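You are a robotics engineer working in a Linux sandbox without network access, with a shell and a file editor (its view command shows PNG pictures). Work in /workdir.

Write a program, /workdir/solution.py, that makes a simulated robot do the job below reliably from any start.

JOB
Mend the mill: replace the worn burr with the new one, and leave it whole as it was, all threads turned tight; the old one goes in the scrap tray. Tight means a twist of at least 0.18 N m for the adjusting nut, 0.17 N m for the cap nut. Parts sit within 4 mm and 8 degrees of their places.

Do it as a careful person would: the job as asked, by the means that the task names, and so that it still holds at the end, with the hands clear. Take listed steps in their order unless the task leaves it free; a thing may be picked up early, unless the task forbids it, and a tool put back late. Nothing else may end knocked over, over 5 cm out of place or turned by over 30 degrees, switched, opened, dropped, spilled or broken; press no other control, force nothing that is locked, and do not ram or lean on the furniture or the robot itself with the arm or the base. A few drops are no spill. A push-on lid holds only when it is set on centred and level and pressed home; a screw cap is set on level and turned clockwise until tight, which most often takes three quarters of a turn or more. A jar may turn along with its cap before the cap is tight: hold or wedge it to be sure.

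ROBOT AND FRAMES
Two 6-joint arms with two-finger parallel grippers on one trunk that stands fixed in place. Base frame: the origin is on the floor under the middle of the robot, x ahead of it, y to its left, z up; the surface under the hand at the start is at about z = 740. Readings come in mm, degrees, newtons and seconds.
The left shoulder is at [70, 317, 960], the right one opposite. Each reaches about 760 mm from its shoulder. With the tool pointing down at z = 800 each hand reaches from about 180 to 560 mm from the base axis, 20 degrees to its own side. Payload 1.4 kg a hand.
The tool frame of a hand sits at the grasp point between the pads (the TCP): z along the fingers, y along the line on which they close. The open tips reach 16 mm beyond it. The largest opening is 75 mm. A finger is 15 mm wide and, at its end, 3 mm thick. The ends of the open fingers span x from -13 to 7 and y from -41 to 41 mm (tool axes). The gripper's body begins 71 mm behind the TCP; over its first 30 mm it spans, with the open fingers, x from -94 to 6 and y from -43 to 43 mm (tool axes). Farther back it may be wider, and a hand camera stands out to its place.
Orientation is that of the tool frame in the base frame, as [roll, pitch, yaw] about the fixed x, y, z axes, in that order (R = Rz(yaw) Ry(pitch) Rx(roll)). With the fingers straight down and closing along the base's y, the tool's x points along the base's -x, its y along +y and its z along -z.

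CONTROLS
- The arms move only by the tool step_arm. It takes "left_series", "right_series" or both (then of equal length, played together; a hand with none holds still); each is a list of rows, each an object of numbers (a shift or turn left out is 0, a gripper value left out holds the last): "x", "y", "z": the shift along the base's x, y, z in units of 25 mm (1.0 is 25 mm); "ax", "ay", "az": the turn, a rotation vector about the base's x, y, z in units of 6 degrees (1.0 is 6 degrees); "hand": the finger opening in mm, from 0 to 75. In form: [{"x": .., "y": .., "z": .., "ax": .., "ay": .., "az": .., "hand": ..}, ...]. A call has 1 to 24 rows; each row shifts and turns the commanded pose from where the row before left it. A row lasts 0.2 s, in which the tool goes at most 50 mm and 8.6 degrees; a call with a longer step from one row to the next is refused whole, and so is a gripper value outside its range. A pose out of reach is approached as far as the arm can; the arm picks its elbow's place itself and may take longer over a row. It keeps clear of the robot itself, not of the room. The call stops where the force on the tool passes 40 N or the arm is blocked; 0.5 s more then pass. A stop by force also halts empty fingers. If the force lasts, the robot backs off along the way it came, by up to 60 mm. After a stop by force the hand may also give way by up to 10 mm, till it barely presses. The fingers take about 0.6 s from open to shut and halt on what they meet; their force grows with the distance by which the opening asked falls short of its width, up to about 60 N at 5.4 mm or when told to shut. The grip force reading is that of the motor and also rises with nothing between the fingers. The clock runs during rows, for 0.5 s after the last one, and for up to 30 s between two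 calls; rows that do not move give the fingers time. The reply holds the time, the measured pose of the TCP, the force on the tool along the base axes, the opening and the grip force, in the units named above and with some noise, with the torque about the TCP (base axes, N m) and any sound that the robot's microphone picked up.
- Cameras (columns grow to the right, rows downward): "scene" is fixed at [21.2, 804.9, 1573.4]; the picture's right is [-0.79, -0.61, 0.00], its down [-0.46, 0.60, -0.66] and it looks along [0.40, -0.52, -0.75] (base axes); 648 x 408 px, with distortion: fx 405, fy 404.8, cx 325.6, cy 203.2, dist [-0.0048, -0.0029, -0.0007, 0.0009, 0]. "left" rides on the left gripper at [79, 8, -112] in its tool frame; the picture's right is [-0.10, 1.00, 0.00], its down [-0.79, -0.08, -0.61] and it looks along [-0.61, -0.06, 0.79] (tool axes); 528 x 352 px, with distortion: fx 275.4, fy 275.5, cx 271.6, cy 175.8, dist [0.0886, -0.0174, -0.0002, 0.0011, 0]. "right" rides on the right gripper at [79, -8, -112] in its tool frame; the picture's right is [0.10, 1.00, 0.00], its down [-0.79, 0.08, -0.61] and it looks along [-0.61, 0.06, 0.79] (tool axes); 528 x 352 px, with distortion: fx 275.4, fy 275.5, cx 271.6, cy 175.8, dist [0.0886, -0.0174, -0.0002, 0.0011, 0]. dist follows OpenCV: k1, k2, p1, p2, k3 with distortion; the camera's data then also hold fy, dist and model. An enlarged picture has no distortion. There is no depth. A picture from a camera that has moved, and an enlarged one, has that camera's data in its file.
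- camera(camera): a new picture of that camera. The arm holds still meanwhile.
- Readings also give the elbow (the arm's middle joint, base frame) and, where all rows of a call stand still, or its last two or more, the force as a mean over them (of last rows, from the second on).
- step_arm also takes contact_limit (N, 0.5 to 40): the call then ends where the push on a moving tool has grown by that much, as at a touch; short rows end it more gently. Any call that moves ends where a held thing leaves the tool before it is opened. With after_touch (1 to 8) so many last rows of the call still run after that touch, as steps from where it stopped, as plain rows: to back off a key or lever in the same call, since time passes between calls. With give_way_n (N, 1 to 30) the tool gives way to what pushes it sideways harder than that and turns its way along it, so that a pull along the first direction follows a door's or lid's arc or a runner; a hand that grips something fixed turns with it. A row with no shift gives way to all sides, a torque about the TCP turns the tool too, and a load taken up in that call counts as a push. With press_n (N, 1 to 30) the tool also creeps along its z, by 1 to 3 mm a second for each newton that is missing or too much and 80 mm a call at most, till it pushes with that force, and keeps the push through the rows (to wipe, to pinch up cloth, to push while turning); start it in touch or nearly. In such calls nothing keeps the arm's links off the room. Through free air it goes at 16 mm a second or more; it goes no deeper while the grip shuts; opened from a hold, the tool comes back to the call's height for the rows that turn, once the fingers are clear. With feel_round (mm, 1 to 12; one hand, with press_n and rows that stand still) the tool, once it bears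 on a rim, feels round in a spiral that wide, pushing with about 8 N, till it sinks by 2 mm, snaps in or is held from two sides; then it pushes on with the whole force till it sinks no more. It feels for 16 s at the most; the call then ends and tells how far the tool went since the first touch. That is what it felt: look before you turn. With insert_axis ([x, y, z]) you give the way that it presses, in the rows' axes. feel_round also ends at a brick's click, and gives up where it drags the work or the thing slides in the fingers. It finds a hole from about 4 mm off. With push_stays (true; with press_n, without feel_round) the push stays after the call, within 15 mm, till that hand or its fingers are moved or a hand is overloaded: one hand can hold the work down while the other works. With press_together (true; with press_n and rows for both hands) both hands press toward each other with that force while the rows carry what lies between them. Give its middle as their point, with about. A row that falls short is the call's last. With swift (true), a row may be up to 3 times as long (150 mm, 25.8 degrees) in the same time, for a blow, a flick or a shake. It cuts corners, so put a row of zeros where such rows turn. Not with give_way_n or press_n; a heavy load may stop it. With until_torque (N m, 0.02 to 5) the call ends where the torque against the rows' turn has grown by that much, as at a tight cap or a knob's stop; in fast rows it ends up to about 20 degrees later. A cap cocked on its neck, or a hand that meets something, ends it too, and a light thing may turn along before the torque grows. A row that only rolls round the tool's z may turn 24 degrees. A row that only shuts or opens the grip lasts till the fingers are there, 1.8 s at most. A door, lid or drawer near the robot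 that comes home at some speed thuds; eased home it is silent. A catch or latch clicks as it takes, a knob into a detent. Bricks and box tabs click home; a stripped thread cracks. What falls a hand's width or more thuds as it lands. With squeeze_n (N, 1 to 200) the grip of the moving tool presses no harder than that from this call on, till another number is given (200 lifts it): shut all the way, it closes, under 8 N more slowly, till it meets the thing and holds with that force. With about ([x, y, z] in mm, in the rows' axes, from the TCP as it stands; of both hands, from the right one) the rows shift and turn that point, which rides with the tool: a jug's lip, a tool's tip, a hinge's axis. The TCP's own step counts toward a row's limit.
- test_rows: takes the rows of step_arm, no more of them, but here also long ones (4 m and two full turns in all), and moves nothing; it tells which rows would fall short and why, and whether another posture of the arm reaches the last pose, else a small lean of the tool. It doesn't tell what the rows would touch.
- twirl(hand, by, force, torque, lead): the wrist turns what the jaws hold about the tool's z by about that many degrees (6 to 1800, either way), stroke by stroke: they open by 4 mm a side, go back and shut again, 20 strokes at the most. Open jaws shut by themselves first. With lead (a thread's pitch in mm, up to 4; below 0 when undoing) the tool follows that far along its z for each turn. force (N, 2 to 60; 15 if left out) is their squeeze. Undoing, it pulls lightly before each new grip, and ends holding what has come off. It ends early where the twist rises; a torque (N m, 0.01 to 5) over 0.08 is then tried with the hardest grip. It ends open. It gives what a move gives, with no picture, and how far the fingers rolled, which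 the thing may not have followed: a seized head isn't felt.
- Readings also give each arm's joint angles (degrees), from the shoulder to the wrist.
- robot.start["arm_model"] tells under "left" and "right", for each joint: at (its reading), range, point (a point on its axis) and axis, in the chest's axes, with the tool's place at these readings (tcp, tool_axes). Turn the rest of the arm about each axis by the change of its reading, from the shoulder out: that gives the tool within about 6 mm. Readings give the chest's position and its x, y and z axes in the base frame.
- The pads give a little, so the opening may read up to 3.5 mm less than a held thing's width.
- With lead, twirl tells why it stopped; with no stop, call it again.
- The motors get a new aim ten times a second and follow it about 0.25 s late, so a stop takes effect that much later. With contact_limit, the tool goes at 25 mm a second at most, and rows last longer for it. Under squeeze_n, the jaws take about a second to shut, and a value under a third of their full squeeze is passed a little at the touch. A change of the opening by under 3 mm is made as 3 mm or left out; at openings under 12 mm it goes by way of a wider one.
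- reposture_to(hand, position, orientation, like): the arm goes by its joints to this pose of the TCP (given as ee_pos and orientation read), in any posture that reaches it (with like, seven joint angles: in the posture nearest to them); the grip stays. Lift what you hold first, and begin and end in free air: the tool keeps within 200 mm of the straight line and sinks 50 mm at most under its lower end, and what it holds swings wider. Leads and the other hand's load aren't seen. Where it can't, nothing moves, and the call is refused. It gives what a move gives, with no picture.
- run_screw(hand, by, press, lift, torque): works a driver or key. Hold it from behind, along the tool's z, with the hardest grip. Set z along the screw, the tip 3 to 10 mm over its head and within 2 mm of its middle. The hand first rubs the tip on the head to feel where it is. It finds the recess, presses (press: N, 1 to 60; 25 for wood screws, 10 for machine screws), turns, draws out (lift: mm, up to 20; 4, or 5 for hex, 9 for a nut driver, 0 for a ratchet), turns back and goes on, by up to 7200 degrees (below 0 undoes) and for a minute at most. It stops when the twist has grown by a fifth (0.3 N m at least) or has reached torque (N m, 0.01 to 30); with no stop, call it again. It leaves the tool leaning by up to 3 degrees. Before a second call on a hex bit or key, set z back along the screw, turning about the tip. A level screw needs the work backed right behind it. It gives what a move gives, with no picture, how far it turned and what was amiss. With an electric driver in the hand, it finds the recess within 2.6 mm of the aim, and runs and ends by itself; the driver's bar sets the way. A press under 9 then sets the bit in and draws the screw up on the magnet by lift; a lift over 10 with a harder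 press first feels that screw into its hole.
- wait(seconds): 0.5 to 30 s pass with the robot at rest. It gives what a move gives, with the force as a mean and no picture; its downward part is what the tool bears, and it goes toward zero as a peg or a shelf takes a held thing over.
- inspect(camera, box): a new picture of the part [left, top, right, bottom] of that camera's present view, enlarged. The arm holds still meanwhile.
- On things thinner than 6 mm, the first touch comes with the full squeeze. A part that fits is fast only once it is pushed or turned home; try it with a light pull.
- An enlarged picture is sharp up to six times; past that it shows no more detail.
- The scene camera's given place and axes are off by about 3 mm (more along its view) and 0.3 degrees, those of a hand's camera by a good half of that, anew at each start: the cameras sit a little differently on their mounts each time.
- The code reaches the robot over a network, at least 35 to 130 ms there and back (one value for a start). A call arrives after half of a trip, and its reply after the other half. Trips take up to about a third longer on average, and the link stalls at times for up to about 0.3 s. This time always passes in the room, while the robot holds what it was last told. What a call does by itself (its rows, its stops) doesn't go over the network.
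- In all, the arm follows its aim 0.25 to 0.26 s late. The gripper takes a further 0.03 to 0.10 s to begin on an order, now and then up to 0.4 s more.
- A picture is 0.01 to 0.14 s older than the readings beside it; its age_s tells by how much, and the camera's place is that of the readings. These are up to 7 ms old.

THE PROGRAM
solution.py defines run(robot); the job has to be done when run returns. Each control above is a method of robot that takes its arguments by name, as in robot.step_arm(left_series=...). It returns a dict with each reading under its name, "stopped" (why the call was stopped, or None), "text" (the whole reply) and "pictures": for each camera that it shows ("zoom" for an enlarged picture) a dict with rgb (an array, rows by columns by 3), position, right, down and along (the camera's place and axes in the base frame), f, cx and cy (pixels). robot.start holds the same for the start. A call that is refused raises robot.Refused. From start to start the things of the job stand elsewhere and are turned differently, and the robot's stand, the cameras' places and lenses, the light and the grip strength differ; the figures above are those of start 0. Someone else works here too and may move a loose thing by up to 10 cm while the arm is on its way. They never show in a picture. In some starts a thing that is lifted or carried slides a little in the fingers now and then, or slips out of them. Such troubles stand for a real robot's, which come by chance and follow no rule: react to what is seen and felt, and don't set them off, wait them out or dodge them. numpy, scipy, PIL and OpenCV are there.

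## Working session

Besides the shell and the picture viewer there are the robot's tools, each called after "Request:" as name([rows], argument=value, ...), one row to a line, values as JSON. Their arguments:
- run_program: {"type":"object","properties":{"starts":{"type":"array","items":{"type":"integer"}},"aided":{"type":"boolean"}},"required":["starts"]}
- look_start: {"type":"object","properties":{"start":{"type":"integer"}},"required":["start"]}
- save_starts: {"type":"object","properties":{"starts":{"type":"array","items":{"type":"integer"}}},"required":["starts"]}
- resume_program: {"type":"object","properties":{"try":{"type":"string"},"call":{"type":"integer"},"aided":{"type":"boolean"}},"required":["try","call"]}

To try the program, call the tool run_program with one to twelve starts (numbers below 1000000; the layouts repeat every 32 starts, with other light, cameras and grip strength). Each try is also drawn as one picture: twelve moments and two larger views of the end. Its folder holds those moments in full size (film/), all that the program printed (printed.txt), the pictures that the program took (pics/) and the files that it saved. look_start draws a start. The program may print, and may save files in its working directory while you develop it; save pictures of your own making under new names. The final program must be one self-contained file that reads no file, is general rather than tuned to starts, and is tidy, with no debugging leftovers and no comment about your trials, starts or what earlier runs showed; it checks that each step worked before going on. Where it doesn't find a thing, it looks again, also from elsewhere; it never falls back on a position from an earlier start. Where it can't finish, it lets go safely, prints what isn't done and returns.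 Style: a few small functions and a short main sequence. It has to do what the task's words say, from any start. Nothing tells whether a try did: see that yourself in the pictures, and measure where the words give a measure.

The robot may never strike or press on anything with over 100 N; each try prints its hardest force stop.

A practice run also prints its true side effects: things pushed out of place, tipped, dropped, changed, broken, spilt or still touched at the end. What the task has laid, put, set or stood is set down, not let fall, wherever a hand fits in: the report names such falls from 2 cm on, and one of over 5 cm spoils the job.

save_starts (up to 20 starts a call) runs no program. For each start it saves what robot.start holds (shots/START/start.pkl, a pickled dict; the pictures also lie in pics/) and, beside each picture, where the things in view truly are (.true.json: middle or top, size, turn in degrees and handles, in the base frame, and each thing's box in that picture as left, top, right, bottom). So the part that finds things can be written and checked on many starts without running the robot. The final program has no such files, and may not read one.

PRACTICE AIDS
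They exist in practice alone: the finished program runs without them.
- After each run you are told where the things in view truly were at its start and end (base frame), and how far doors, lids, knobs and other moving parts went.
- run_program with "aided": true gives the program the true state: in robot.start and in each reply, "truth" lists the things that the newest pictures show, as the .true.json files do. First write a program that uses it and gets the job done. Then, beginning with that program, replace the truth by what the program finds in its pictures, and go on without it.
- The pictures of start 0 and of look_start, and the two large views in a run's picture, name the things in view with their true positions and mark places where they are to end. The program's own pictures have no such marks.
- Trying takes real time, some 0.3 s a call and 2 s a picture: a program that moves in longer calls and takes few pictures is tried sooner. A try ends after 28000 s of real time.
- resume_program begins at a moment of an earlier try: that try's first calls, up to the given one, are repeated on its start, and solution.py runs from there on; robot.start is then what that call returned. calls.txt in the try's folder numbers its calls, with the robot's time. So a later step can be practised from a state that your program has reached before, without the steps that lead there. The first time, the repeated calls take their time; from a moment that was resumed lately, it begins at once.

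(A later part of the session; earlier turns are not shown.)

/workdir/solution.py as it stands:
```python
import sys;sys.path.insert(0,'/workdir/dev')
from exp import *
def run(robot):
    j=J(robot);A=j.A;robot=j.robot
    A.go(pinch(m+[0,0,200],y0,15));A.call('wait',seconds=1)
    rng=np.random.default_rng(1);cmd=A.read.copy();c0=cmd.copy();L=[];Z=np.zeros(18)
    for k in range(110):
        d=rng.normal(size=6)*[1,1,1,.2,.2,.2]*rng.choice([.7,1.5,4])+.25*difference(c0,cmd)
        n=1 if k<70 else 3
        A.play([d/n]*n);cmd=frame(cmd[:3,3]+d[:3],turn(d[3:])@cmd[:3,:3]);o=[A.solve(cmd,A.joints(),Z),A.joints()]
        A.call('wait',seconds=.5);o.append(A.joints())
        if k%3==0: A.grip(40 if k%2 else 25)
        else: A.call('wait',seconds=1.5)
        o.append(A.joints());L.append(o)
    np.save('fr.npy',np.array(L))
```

```bash
cd /workdir; ls; ls dev runs; wc -l dev/*.py solution.py; cat dev/core.py
```

```text
dev
pics
runs
shots
solution.py
start0
dev:
__pycache__
basic.py
bundle.py
bundle2.py
core.py
exp.py
harness.py
kin.py
mont.py
rect.py
tools.py
vis.py
vis2.py

runs:
003_start13
004_start14
005_start22
005_start3
006_start14
006_start21
006_start7
007_start14
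008_start14
009_start14
010_start14
011_start14
012_start14
013_start14
014_start14
015_start14
016_start14
017_start14
   28 dev/basic.py
   22 dev/bundle.py
   37 dev/bundle2.py
  423 dev/core.py
   36 dev/exp.py
   77 dev/harness.py
   42 dev/kin.py
   11 dev/mont.py
   28 dev/rect.py
   45 dev/tools.py
  133 dev/vis.py
  158 dev/vis2.py
   15 solution.py
 1055 total
"""Replaces the worn burr of a coffee mill."""
from collections import namedtuple

import cv2
import numpy as np
from numpy.linalg import inv, norm
from scipy.spatial.transform import Rotation

UP = np.array([0, 0, 1.0])
TABLE = 740.0
PINCH = np.array([-0.5, 0, 12])  # where the fingertips take a part, in the tool frame
EYE = np.array([79, 7.6, -112.7])  # the left hand's camera, in the tool frame


class Trouble(Exception):
    pass


# ---------------------------------------------------------------- geometry

def turn(vector):
    return cv2.Rodrigues(np.radians(np.array(vector, float)))[0]


def turn_of(R):
    return np.degrees(Rotation.from_matrix(R).as_rotvec())


def frame(place=(0, 0, 0), R=np.eye(3)):
    T = np.eye(4)
    T[:3, :3], T[:3, 3] = R, place
    return T


def apply(T, points):
    return np.asarray(points, float) @ T[:3, :3].T + T[:3, 3]


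def unit(v):
    return v / np.maximum(norm(v, axis=-1, keepdims=True), 1e-9)


def difference(A, B):
    """The shift and the turn that take pose B to pose A."""
    return np.r_[A[:3, 3] - B[:3, 3], turn_of(A[:3, :3] @ B[:3, :3].T)]


def raised(T, height):
    return frame(height * UP) @ T


def pinch(point, heading, lean):
    """The hand's pose with its fingertips at a point, leaning ahead from straight down."""
    R = turn(heading * UP) @ turn([0, 180 - lean, 0])
    return frame(point - R @ PINCH, R)


# ---------------------------------------------------------------- shapes

def line(a, b, gap):
    count = max(2, int(norm(b - a) / gap))
    return a + np.linspace(0.08, 0.92, count)[:, None] * (b - a), np.tile(unit(b - a), (count, 1))


class Lathe:
    """A turned body. Its section runs counter-clockwise through corners (radius, z, rounding);
    a corner given without a rounding shows no edge."""

    def __init__(self, *corners, at=(0, 0, 0)):
        self.at, self.corners = np.array(at, float), np.array([c[:2] for c in corners], float)
        self.foot = self.corners[:, 1].min()
        normals = unit(np.roll(self.corners, -1, 0) - self.corners)[:, ::-1] * [1, -1]
        self.rings, section = [], []
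        for corner, before, after in zip(corners, np.roll(normals, 1, 0), normals):
            rounding = sum(corner[2:])
            centre = corner[:2] - rounding * (before + after) / (1 + before @ after)
            section += [centre + rounding * unit(n) for n in np.linspace(before, after, 5)]
            if corner[2:]:
                self.rings.append((centre, rounding, unit(before + after), unit(before + after) @ after))
        section = np.int32((np.array(section) - [0, self.foot]) * 10 + [0.5, 5.5])
        solid = cv2.fillPoly(np.zeros(section.max(0)[::-1] + 5, np.uint8), [section], 1)
        self.solid = cv2.erode(solid, np.ones((5, 5))) > 0

    def holds(self, points):
        x, y, z = np.moveaxis(points - self.at, -1, 0)
        rows, columns = self.solid.shape
        return self.solid[np.int32(np.clip((z - self.foot) * 10 + 5.5, 0, rows - 1)),
                          np.int32(np.minimum(np.hypot(x, y) * 10 + 0.5, columns - 1))]

    def edges(self, eye, gap):
        eye = eye - self.at
        for (r, z), rounding, middle, spread in self.rings:
            a = np.linspace(0, 2 * np.pi, max(12, int(2 * np.pi * r / gap)), endpoint=False)
            out = np.c_[np.cos(a), np.sin(a), 0 * a]
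            n = unit(np.c_[eye[2] - z + 0 * a, r - out @ eye])
            n *= np.sign(n @ middle)[:, None]
            rim = n @ middle > spread
            n[~rim] = middle
            points = self.at + out * (r + rounding * n[:, :1]) + UP * (z + rounding * n[:, 1:])
            shows = rim | (rounding < 0.7)
            yield points[shows], np.cross(UP, out)[shows]
        for (r0, z0), (r1, z1) in zip(self.corners, self.corners[1:]):
            if z1 - z0 >= 3:
                c = (r0 + (r1 - r0) / (z1 - z0) * (eye[2] - z0)) / np.hypot(*eye[:2])
                for side in (1, -1) if abs(c) < 0.9 else ():
                    a = np.arctan2(eye[1], eye[0]) + side * np.arccos(c)
                    out = np.array([np.cos(a), np.sin(a), 0])
                    yield line(self.at + r0 * out + z0 * UP, self.at + r1 * out + z1 * UP, gap)


class Block:
    """A box with rounded edges."""

    def __init__(self, low, high, rounding):
        self.middle, self.rounding = np.add(high, low) / 2, rounding
        self.half = np.subtract(high, low) / 2 - rounding

    def holds(self, points):
        return norm(np.maximum(np.abs(points - self.middle) - self.half + 0.15, 0), axis=-1) <= self.rounding

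    def edges(self, eye, gap):
        for k in np.flatnonzero(self.half > 8):
            along, u, v = np.roll(np.eye(3), -k, 0)
            for a, b in ((u, v), (u, -v), (-u, v), (-u, -v)):
                corner = self.middle + (a + b) * self.half
                n = unit(np.cross(along, eye - corner))
                if (n @ a) * (n @ b) >= 0:
                    corner = corner + self.rounding * n * np.sign(n @ (a + b))
                    yield line(corner - along * self.half, corner + along * self.half, gap)


class Gripper:
    """The fingers at some opening, as their own camera sees them; swollen by a margin in what they hide."""
    OUTLINE = np.array([(5.4, 16.1, -30), (5.4, 8, -11.4), (5.4, 3.1, 15.8), (5.4, 0.3, 15.8), (-8.1, 0.3, 15.8),
                        (-36.2, 0.3, -25)])

    def __init__(self, opening, margin=0.8):
        self.half, self.margin = opening / 2, margin

    def holds(self, points):
        x, y, z, m = points[..., 0], np.abs(points[..., 1]) - self.half, points[..., 2], self.margin
        thickness = np.interp(z, (-50, -11.4, 15.8), (26, 8, 3.1))
        finger = (z < 15.8 + m) & (x < 5.4 + m) & (x > 0.69 * z - 19 - m) & (y > -m) & (y < thickness + m)
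        return finger | ((z < -55) & (x < 10))

    def edges(self, eye, gap):
        for side in (1, -1):
            path = (self.OUTLINE + [0, self.half, 0]) * [1, side, 1]
            yield from (line(a, b, gap) for a, b in zip(path, path[1:]))


MILL = [Block((-68.1, -68.1, 1.3), (68.1, 68.1, 12.3), 0.6), Block((-53.5, -53.5, 5), (53.5, 53.5, 69), 1),
        Block((-59.9, -59.9, 67), (59.9, 59.9, 75.3), 2.5),
        Lathe((0, 76), (30, 76), (30, 92), (46, 107), (49.05, 107.2, 1), (49.05, 110, 1), (0, 110)),
        Lathe((0, 110), (5, 110), (5, 123, 0), (4, 124), (4, 151, 0), (3, 152), (3, 164, 0), (2, 165, 0), (0, 165))]
TIP = 165.0  # the height of the shaft's end

Part = namedtuple('Part', 'name shapes seat hold width squeeze pitch', defaults=(0,))
BURR_SHAPES = [Lathe((5.5, 0), (15, 0, 0.3), (15, 2.5), (9.3, 15.3), (9, 15.8), (9, 25.8, 1), (5.5, 25.8, 0))]
NEW = Part('new burr', BURR_SHAPES, 78, 21.5, 18, 20)
WORN = Part('worn burr', BURR_SHAPES, 78, 21.5, 18, 20)
SPACER = Part('spacer', [Lathe((5.5, 0, 0), (9, 0, 0.9), (9, 9, 0.9), (5.5, 9, 0))], 104, 6, 18, 20)
NUT = Part('adjusting nut', [Lathe((5.5, 0), (16.1, 0.4, 0), (16.1, 8.5), (16, 8.8), (16, 10, 0.8), (5.5, 10, 0))],
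           113, 6, 32, 30, 1.5)
COVER = Part('cover', [Lathe((4.6, 0), (48, 0), (49, 1.3, 0), (22.05, 19.1, 0), (11.05, 19.1, 0), (11.05, 30.8, 0.9),
                             (4.6, 30.8, 0))], 110, 26, 22, 30)
CRANK = Part('crank', [Lathe((4.5, 0), (10, 0, 0.8), (10, 12, 0.8), (4.5, 12, 0)), Block((8, -5.9, 6.7), (86, 5.9, 11), 0.8),
                       Lathe((0, 6), (8.8, 6), (8.8, 11), (7.5, 12), (12.85, 24.3, 10), (12.85, 34.4, 10), (8.5, 40.8, 2),
                             (0, 40.8), at=(86, 0, 0))], 141, 6.5, 20, 50)
CAP = Part('cap nut', [Lathe((0, 0), (12, 0.2, 0), (12, 13, 0), (9.05, 16.8, 0), (4, 19.2, 0), (0, 19.5))], 153, 8, 24, 30, 1)


# ---------------------------------------------------------------- seeing

Fit = namedtuple('Fit', 'pose quality change spread')


class View:
    """A picture and the pose of the camera that took it. Screens are (shapes, pose) pairs that hide things."""

    def __init__(self, picture, correction=np.eye(4)):
        axes = Rotation.from_matrix(np.array([picture['right'], picture['down'], picture['along']]).T).as_matrix()
        self.picture, self.screens = picture, []
        self.pose = correction @ frame(picture['position'], axes)
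        self.rgb = cv2.GaussianBlur(picture['rgb'].astype(np.float32), (0, 0), 0.8)
        self.tone = self.rgb @ np.float32([[0.33, 2, -0.5], [0.33, -2, -0.5], [0.33, 0, 1]])
        self.size = np.array(self.rgb.shape[1::-1])

    def pixels(self, points):
        p, c = self.picture, apply(inv(self.pose), points)
        x, y = np.moveaxis(c[..., :2] / np.maximum(c[..., 2:], 1), -1, 0)
        k1, k2, p1, p2, _ = p.get('dist', np.zeros(5))
        r = np.minimum(x * x + y * y, 2)
        g = 1 + r * (k1 + r * k2)
        x, y = x * g + 2 * p1 * x * y + p2 * (r + 2 * x * x), y * g + p1 * (r + 2 * y * y) + 2 * p2 * x * y
        return np.stack([p['f'] * x + p['cx'], p.get('fy', p['f']) * y + p['cy']], -1)

    def shows(self, points, screens=()):
        pixels = self.pixels(points)
        seen = ((pixels > 3) & (pixels < self.size - 4)).all(-1)
        rays = points[seen][:, None] + unit(self.pose[:3, 3] - points[seen])[:, None] * np.geomspace(0.6, 150, 50)[:, None]
        hidden = np.zeros(len(rays), bool)
        for shapes, T in [*self.screens, *screens]:
            local = apply(inv(T), rays)
            hidden |= np.any([shape.holds(local) for shape in shapes], (0, 2))
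        seen[seen] = ~hidden
        return seen

    def outline(self, shapes, T):
        """The edge points of the shapes that show at pose T, their pixels, and the edges' normals there."""
        eye = apply(inv(T), self.pose[:3, 3])
        edges = [edge for shape in shapes for edge in shape.edges(eye, 3.5 * norm(eye) / self.picture['f'])]
        points, along = map(np.vstack, zip(*edges))
        seen = self.shows(apply(T, points), [(shapes, T)])
        points, along = points[seen], along[seen]
        pixels = self.pixels(apply(T, points))
        return points, pixels, unit(self.pixels(apply(T, points + 0.1 * along)) - pixels)[:, ::-1] * [1, -1]

    def nearest_edges(self, pixels, normals, span):
        """How far along each normal the picture has an edge, and how clear that edge is (0 to 1)."""
        d = np.arange(-span - 1, span + 1.1, 0.5)
        n = normals[:, None]
        at = pixels[:, None] + n * d[:, None]
        step = sum(sample(self.tone, at + 0.8 * n + beside) - sample(self.tone, at - 0.8 * n + beside)
                   for beside in np.multiply.outer((-1.5, 0, 1.5), n[..., ::-1] * [1, -1]))
        g = norm(step, axis=-1) / 3 / (sample(self.tone, at)[..., 0].mean(1, keepdims=True) + 25)
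        peaks = (g[:, 1:-1] >= g[:, :-2]) & (g[:, 1:-1] > g[:, 2:])
        best = np.argmax(peaks * g[:, 1:-1] * np.exp(-(d[1:-1] / span) ** 2), 1) + 1
        a, b, c = (g[np.arange(len(g)), best + k] for k in (-1, 0, 1))
        return d[best] + np.clip((a - c) / np.minimum(a - 2 * b + c, -1e-6), -2, 2) / 4, peaks.any(1) * b * b / (b * b + 0.01)

    def best_shift(self, pixels, normals, reach):
        """The shift, up to reach pixels, that lays the most outline points on edges that run their way."""
        stride = max(1, reach / 18)
        tone = cv2.GaussianBlur(self.tone, (0, 0), stride / 2)
        light = 80 * (cv2.blur(tone[..., 0], (7, 7))[..., None] + 25) / stride
        steps = np.arange(-reach, reach + 0.1, stride)
        shifts = np.stack(np.meshgrid(steps, steps), -1).reshape(-1, 2)
        gx, gy = (sample(cv2.Sobel(tone, -1, k, 1 - k, ksize=5) / light, pixels + shifts[:, None]) for k in (1, 0))
        nx, ny = normals[:, :1], normals[:, 1:]
        match = np.maximum(norm(gx * nx + gy * ny, axis=-1) - norm(gx * ny - gy * nx, axis=-1), 0)
        return shifts[np.argmax((match / (match + 0.08)).mean(1))]

    def fit(self, shapes, guess, spread, pivot=(0, 0, 0), reach=0):
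        """Moves the shapes from a guessed pose onto the picture's edges. Spread is the guess's covariance:
        shifts and turns about the pivot, in the shapes' own axes."""
        def pose(change):
            return guess @ frame(pivot + change[:3], turn(change[3:])) @ frame(np.negative(pivot))

        change, trust = np.zeros(6), inv(spread)
        for span in [reach] * (reach > 8) + [8, 6, 4, 3, 2, 2, 1.5, 1.5]:
            points, pixels, normals = self.outline(shapes, pose(change))
            if len(points) < 15:
                return Fit(guess, 0, np.zeros(6), spread)
            J = np.array([((self.pixels(apply(pose(change + e / 100), points)) - pixels) * normals).sum(1) * 100
                          for e in np.eye(6)]).T
            if span > 8:
                offsets, clear, scale = normals @ self.best_shift(pixels, normals, span), np.ones(len(J)), 2
            else:
                (offsets, clear), scale = self.nearest_edges(pixels, normals, span), max(0.5, span / 3)
            step = np.zeros(6)
            for width in scale * np.array([3, 1.5, 1, 1, 1]):
                weights = clear / (1 + ((offsets - J @ step) / width) ** 2) * min(1, 40 / len(J)) * 4
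                after = inv(J.T @ (weights[:, None] * J) + trust)
                step = after @ (J.T @ (weights * offsets) - trust @ change)
            change = change + step
        on_edge = (clear > 0.25) & (np.abs(offsets - J @ step) < 1.2)
        self.last = dict(u=pixels, ok=on_edge)
        return Fit(pose(change), on_edge.mean(), change, after)


def sample(image, pixels):
    x, y = np.moveaxis(np.float32(pixels), -1, 0)
    return cv2.remap(image, x, y, cv2.INTER_LINEAR, borderMode=cv2.BORDER_REPLICATE)


def give(shift, tilt, yaw=None):
    """A covariance of poses from their likely errors in mm and degrees."""
    return np.diag(np.square([*np.broadcast_to(shift, 3), tilt, tilt, tilt if yaw is None else yaw]))


# ---------------------------------------------------------------- the arm

class Arm:
    """One arm. It learns from its camera how far its readings are off, and moves by true poses."""
    JOINTS = [0, 1, 3, 4, 5, 6]

    def __init__(self, robot, side):
        self.robot, self.side, self.sign = robot, side, 1 if side == 'left' else -1
        self.bias = np.zeros(3)
        self.note(robot.start)
        self.wide = View(robot.start['pictures'][side], inv(self.read))
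        eye = EYE * [1, self.sign, 1]
        self.bias, self.wide.pose[:3, 3] = self.read[:3, :3] @ (self.wide.pose[:3, 3] - eye), eye
        self.note(robot.start)
        model, chest = robot.start['arm_model'][side], np.array(robot.start['chest position'])
        self.zero, self.range, points, axes = (np.array(model[key])[self.JOINTS] for key in ('at', 'range', 'point', 'axis'))
        self.points, self.axes = points + chest, unit(axes)
        self.tool = frame(model['tcp'] + chest, Rotation.from_matrix(np.transpose(model['tool_axes'])).as_matrix())
        # The errors: joint offsets, joint play, and shifts of the base and of the tool.
        self.errors, self.spread = np.zeros(18), np.diag(np.square([3.0] * 6 + [0.15] * 6 + [4.0] * 6))
        self.mount = np.eye(4)

    def __getitem__(self, name):
        return np.array(self.reading[f'{self.side}_{name}'])

    def note(self, reading):
        self.reading = reading
        self.read = frame(self['ee_pos'] + self.bias, Rotation.from_euler('xyz', self['orientation'], degrees=True).as_matrix())

    def chain(self, joints, errors):
        """The hand's pose at these joint readings, and how it shifts and turns with each joint."""
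        T, points, axes = frame(errors[12:15]), [], []
        for point, axis, angle in zip(self.points, self.axes, joints - self.zero + errors[:6] + errors[6:12]):
            points.append(apply(T, point))
            axes.append(T[:3, :3] @ axis)
            R = turn(axis * angle)
            T = T @ frame(point - R @ point, R)
        T = T @ self.tool @ frame(errors[15:])
        return T, np.c_[np.radians(np.cross(axes, T[:3, 3] - points)), axes].T

    def solve(self, pose, joints, errors):
        """The joint readings for a pose, found from those given; None where it is out of reach."""
        for _ in range(25):
            T, J = self.chain(joints, errors)
            miss = difference(pose, T)
            if norm(miss) < 0.02:
                return joints
            step = np.linalg.solve(J.T @ J + 0.002 * np.eye(6), J.T @ miss)
            joints = joints + step * min(1, 25 / np.abs(step).max())
        return None

    def joints(self):
        rough = self['joint angles'][self.JOINTS]
        T, J = self.chain(rough, np.zeros(18))
        return rough + np.linalg.solve(J.T @ J + 0.002 * np.eye(6), J.T @ difference(self.read, T))

    def pose(self):
        return self.chain(self.joints(), self.errors)[0]

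    def call(self, control, **arguments):
        self.note(getattr(self.robot, control)(**arguments))
        return self.reading

    def play(self, rows, opening=None, **options):
        """Runs rows of shifts (mm) and turns (degrees); tells why they stopped, if they did."""
        grip = {} if opening is None else {'hand': float(opening)}
        rows = [dict(zip(('x', 'y', 'z', 'ax', 'ay', 'az'), (row / np.repeat([25, 6], 3)).tolist()), **grip) for row in rows]
        for k in range(0, len(rows), 24):
            if self.call('step_arm', **{f'{self.side}_series': rows[k:k + 24]}, **options)['stopped']:
                return self.reading['stopped']

    def follow(self, poses, **options):
        """One row for each true pose."""
        joints = self.joints()
        aims = [self.read]
        for pose in poses:
            joints = self.solve(pose, joints, self.errors)
            if joints is None:
                raise Trouble(f'the {self.side} arm cannot reach {pose[:3, 3].round()}')
            aims.append(self.chain(joints, np.zeros(18))[0])
        return self.play([difference(b, a) for a, b in zip(aims, aims[1:])], **options)

    def go(self, pose, speed=25, within=None, **options):
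        """Goes straight to a true pose, at so many mm a row; with within, corrects till it is that near."""
        for attempt in range(8 if within else 1):
            now = self.pose()
            way = difference(pose, now)
            if attempt and norm(way[:3]) < within and norm(way[3:]) < within:
                break
            way *= 0.8 if attempt else 1
            count = int(max(norm(way[:3]) / speed, norm(way[3:]) / 7.5)) + 1
            stopped = self.follow([frame(now[:3, 3] + w[:3], turn(w[3:]) @ now[:3, :3])
                                   for w in np.linspace(0, way, count + 1)[1:]], **options)
            if stopped:
                return stopped

    def grip(self, opening, squeeze=30):
        self.play([np.zeros(6)], opening, squeeze_n=squeeze)

    def look(self, point=None, radius=0):
        """A picture from the hand's camera; with a point, enlarged to that radius around it."""
        if point is None:
            picture = self.robot.camera(camera=self.side)['pictures'][self.side]
        else:
            point = apply(inv(self.pose() @ self.mount), point)
            half = np.array([1.5, 1]) * np.clip(radius * self.wide.picture['f'] / norm(point - self.wide.pose[:3, 3]), 30, 170)
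            middle = np.clip(self.wide.pixels(point), half, self.wide.size - half)
            box = np.int32(np.r_[middle - half, middle + half]).tolist()
            picture = self.robot.inspect(camera=self.side, box=box)['pictures']['zoom']
        view = View(picture)
        self.read = view.pose @ inv(self.wide.pose)
        view.pose = self.pose() @ self.mount @ self.wide.pose
        view.screens.append(([Gripper(self['gripper_width'])], self.pose()))
        return view

    def find_mount(self, view):
        """Corrects the camera's place on the hand by where the fingers show."""
        fit = view.fit([Gripper(self['gripper_width'], -1)], np.eye(4), give(2.5, 0.1), reach=10)
        if fit.quality > 0.8:
            self.mount = inv(fit.pose)
        return fit.quality > 0.8

    def calibrate(self, view, shapes, T, pivot=(0, 0, 130), reach=12):
        """Corrects the arm's errors by where the view shows shapes that are known to be at pose T."""
        spread = self.spread.copy()
        spread[6:12], spread[:, 6:12] = 0, 0
        spread[6:12, 6:12] = np.eye(6) * 0.15 ** 2
        hand, J = self.chain(self.joints(), self.errors)
        H = np.hstack([J, J, np.eye(6, 3), np.eye(6, 3) @ hand[:3, :3]])
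        H[:3] += np.radians(np.cross(H[3:].T, apply(T, pivot) - hand[:3, 3])).T
        H = -np.kron(np.eye(2), T[:3, :3].T) @ H
        expected = H @ spread @ H.T + give(0.2, 0.03)
        fit = view.fit(shapes, T, expected, pivot, reach)
        if fit.quality > 0.5:
            gain = spread @ H.T @ inv(expected)
            play = self.errors[6:12].copy()
            self.errors[6:12] = 0
            self.errors += gain @ (fit.change + H[:, 6:12] @ play)
            self.spread = spread - gain @ (expected - fit.spread) @ gain.T
            view.pose = T @ inv(fit.pose) @ view.pose
            view.screens = [(screen, T @ inv(fit.pose) @ pose) for screen, pose in view.screens]
        return fit
```

```bash
cd /workdir; cat dev/tools.py; cat dev/exp.py; cat solution.py; cat dev/mont.py
```

```text
import pickle,sys,os,time
import numpy as np,cv2
np.set_printoptions(precision=2,suppress=True,linewidth=220)
def draw(v,k=2):
    im=cv2.resize(v.picture['rgb'][:,:,::-1],None,fx=k,fy=k,interpolation=cv2.INTER_CUBIC);im=(255*(im/255.)**.75).astype(np.uint8)
    for L in getattr(v,'all',[]):
        for u,ok in zip(L['u'],L['ok']):
            cv2.circle(im,tuple(np.int32(((u+.5)*k-.5)*16)),18,(255,255,0) if ok else (255,0,255),-1,cv2.LINE_AA,4)
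    return im
def hook(S):
    """keep every fit's points on the view, for drawing"""
    old=S.View.fit
    def fit(self,*a,**k):
        self.last=None;f=old(self,*a,**k)
        if self.last: self.all=getattr(self,'all',[])+[self.last]
        return f
    S.View.fit=fit
def save(v,name): cv2.imwrite(name+'.png',draw(v))
class Proxy:
    """robot wrapper: keeps truth, lets a resumed run have the layout's start"""
    def __init__(s,robot,shot=None):
        s.robot=robot;s.start=robot.start;s.truth={};s.n=0;s.last=None
        if shot is not None: s.start=pickle.load(open(f'/workdir/shots/{shot}/start.pkl','rb'))
    def __getattr__(s,name):
        if name=='Refused': return s.robot.Refused
        def f(**k):
            r=getattr(s.robot,name)(**k);s.n+=1;s.last=r
            for t in r.get('truth') or []: s.truth[t['name']]=t
            if r.get('stopped'): print('   STOP',r['stopped'][:110])
            ex=[l for l in r['text'].split('\n') if any(w in l.lower() for w in('sound','heard','click','thud','crack'))]
            if ex: print('   SOUND',ex)
            return r
        return f
    def tr(s,n):
        t=s.truth.get(n);return t and (t['centre'],t['yaw'],t['tilt'],t['foot_top_z'])
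def show(A,n=''):
    print(n,'#%d'%A.robot.n,A.pose()[:3,3],'F',A['contact_force'],A['wrist_torque'],'w',A['gripper_width'],A['finger_force'])
def sheet(V,out='/tmp/m.png',cols=3,w=640):
    a=[cv2.resize(draw(v),(w,w*2//3),interpolation=cv2.INTER_AREA) for v in V]
    while len(a)%cols:a.append(a[0]*0)
    cv2.imwrite(out,np.vstack([np.hstack(a[i:i+cols]) for i in range(0,len(a),cols)]))
def boot(robot,core,side='left',shot=14,M=None,errors=None):
    robot=Proxy(robot,shot);A=core.Arm(robot,side);A.find_mount(A.wide);A.call('wait',seconds=.5)
    A.errors[:]=[-1.65,-0.05,0.76,0.35,-4.06,0.54,0,0,0,0,0,0,2.78,4.25,0.47,-0.31,-1.7,-1.2];A.spread[:6,:6]*=.01;A.spread[12:,12:]*=.1
    return robot,A
import sys;sys.path.insert(0,'/workdir/dev')
import core;from core import *;from tools import *
hook(core)
M=frame([427,182,740],turn([0,0,-64]));m=M[:3,3];y0=-18
NAMES={'spacer':'spacer sleeve','new burr':'burr','cover':'copper hopper cover','crank':'crank handle'}
class J:
    def __init__(s,robot): s.robot,s.A=boot(robot,core);s.n=0;s.P=None;s.stack=[]
    def sv(s,v,t): s.n+=1;save(v,'%02d%s'%(s.n,t))
    def size(s,P): return 55 if P is COVER else 24
    def take(s,P,X,hd,lean=15):
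        A=s.A;s.P=P;c=np.array([0,0,P.hold*.7])
        A.go(pinch(X[:3,3]+[0,0,205],hd,lean),opening=P.width+14)
        for z in(P.hold+35,P.hold):
            G=pinch(X[:3,3]+[0,0,z],hd,lean);A.go(G,speed=25 if z>P.hold else 6,within=1.5)
            v=A.look(apply(X,c),s.size(P)+4);f=v.fit(P.shapes,X,give(5 if z>P.hold else 2,.4,3 if P is CRANK else .01),c,reach=60 if z>P.hold else 15);X=f.pose;print(P.name,'q %.2f'%f.quality,X[:3,3],X[:3,2]*57.3,s.robot.tr(NAMES.get(P.name,P.name)));s.sv(v,'t')
        G=pinch(X[:3,3]+[0,0,P.hold],hd,lean);A.go(G,speed=6,within=.8);print('miss',difference(G,A.pose()))
        A.grip(0,P.squeeze);show(A,'gripped');s.H=inv(A.pose())@X;print('held',apply(s.H,[0,0,P.hold]))
        A.go(raised(A.pose(),50),speed=6);s.held()
        A.go(raised(A.pose(),150))
    def held(s):
        A,P=s.A,s.P
        v=A.look(apply(A.pose()@s.H,[0,0,P.hold*.7]),s.size(P));f=v.fit(P.shapes,A.pose()@s.H,give(1,2,3 if P is CRANK else .01),(0,0,P.hold),reach=15);s.H=inv(A.pose())@f.pose
        print('  held q %.2f'%f.quality,f.change,apply(s.H,[0,0,P.hold]),np.sqrt(np.diag(f.spread)));s.sv(v,'h')
    def mill(s,r=55):
        A=s.A;v=A.look(m+[0,0,120],r) if r else A.look()
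        if s.P: v.screens.append((s.P.shapes,A.pose()@s.H))
        for P in s.stack: v.screens.append((P.shapes,raised(M,P.seat)))
        f=A.calibrate(v,MILL,M);print('  mill q %.2f'%f.quality,f.change);s.sv(v,'m')
    def aim(s,z,off=(0,0)):
        X=s.A.pose()@s.H;R=turn(np.degrees(np.cross(X[:3,2],UP)))@X[:3,:3]
        return frame(m+[*off,z],R)@inv(s.H)
    def rep(s,n=''):
        A=s.A;X=A.pose()@s.H;print(n,'foot',X[:3,3]-m,'tilt',X[:2,2]*57.3,'F',A['contact_force'],A['wrist_torque'],'w',A['gripper_width'],s.robot.tr(NAMES.get(s.P.name,s.P.name)),'#',s.robot.n)
    def arc(s,deg,dz=0,w=7,**k):
        T=s.A.pose();n=int(abs(deg)/w)+1
        return s.A.follow([frame(m+[0,0,dz*t],turn([0,0,deg*t]))@frame(-m)@T for t in np.arange(1,n+1)/n],**k)
import sys;sys.path.insert(0,'/workdir/dev')
from exp import *
def run(robot):
    j=J(robot);A=j.A;robot=j.robot
    A.go(pinch(m+[0,0,200],y0,15));A.call('wait',seconds=1)
    rng=np.random.default_rng(1);cmd=A.read.copy();c0=cmd.copy();L=[];Z=np.zeros(18)
    for k in range(110):
        d=rng.normal(size=6)*[1,1,1,.2,.2,.2]*rng.choice([.7,1.5,4])+.25*difference(c0,cmd)
        n=1 if k<70 else 3
        A.play([d/n]*n);cmd=frame(cmd[:3,3]+d[:3],turn(d[3:])@cmd[:3,:3]);o=[A.solve(cmd,A.joints(),Z),A.joints()]
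        A.call('wait',seconds=.5);o.append(A.joints())
        if k%3==0: A.grip(40 if k%2 else 25)
        else: A.call('wait',seconds=1.5)
        o.append(A.joints());L.append(o)
    np.save('fr.npy',np.array(L))
import sys,cv2,numpy as np
# usage: mont.py out cols width files...
out,cols,w=sys.argv[1],int(sys.argv[2]),int(sys.argv[3]);fs=sys.argv[4:]
a=[]
for f in fs:
    i=cv2.imread(f)
    if i is None: continue
    i=cv2.resize(i,(w,int(w*2/3)),interpolation=cv2.INTER_AREA if w<i.shape[1] else cv2.INTER_CUBIC)
    cv2.putText(i,f.split('/')[-1][:-4],(3,14),0,.5,(0,255,255),1);a.append(i)
while len(a)%cols:a.append(a[0]*0)
cv2.imwrite(out,np.vstack([np.hstack(a[i:i+cols]) for i in range(0,len(a),cols)]))
```

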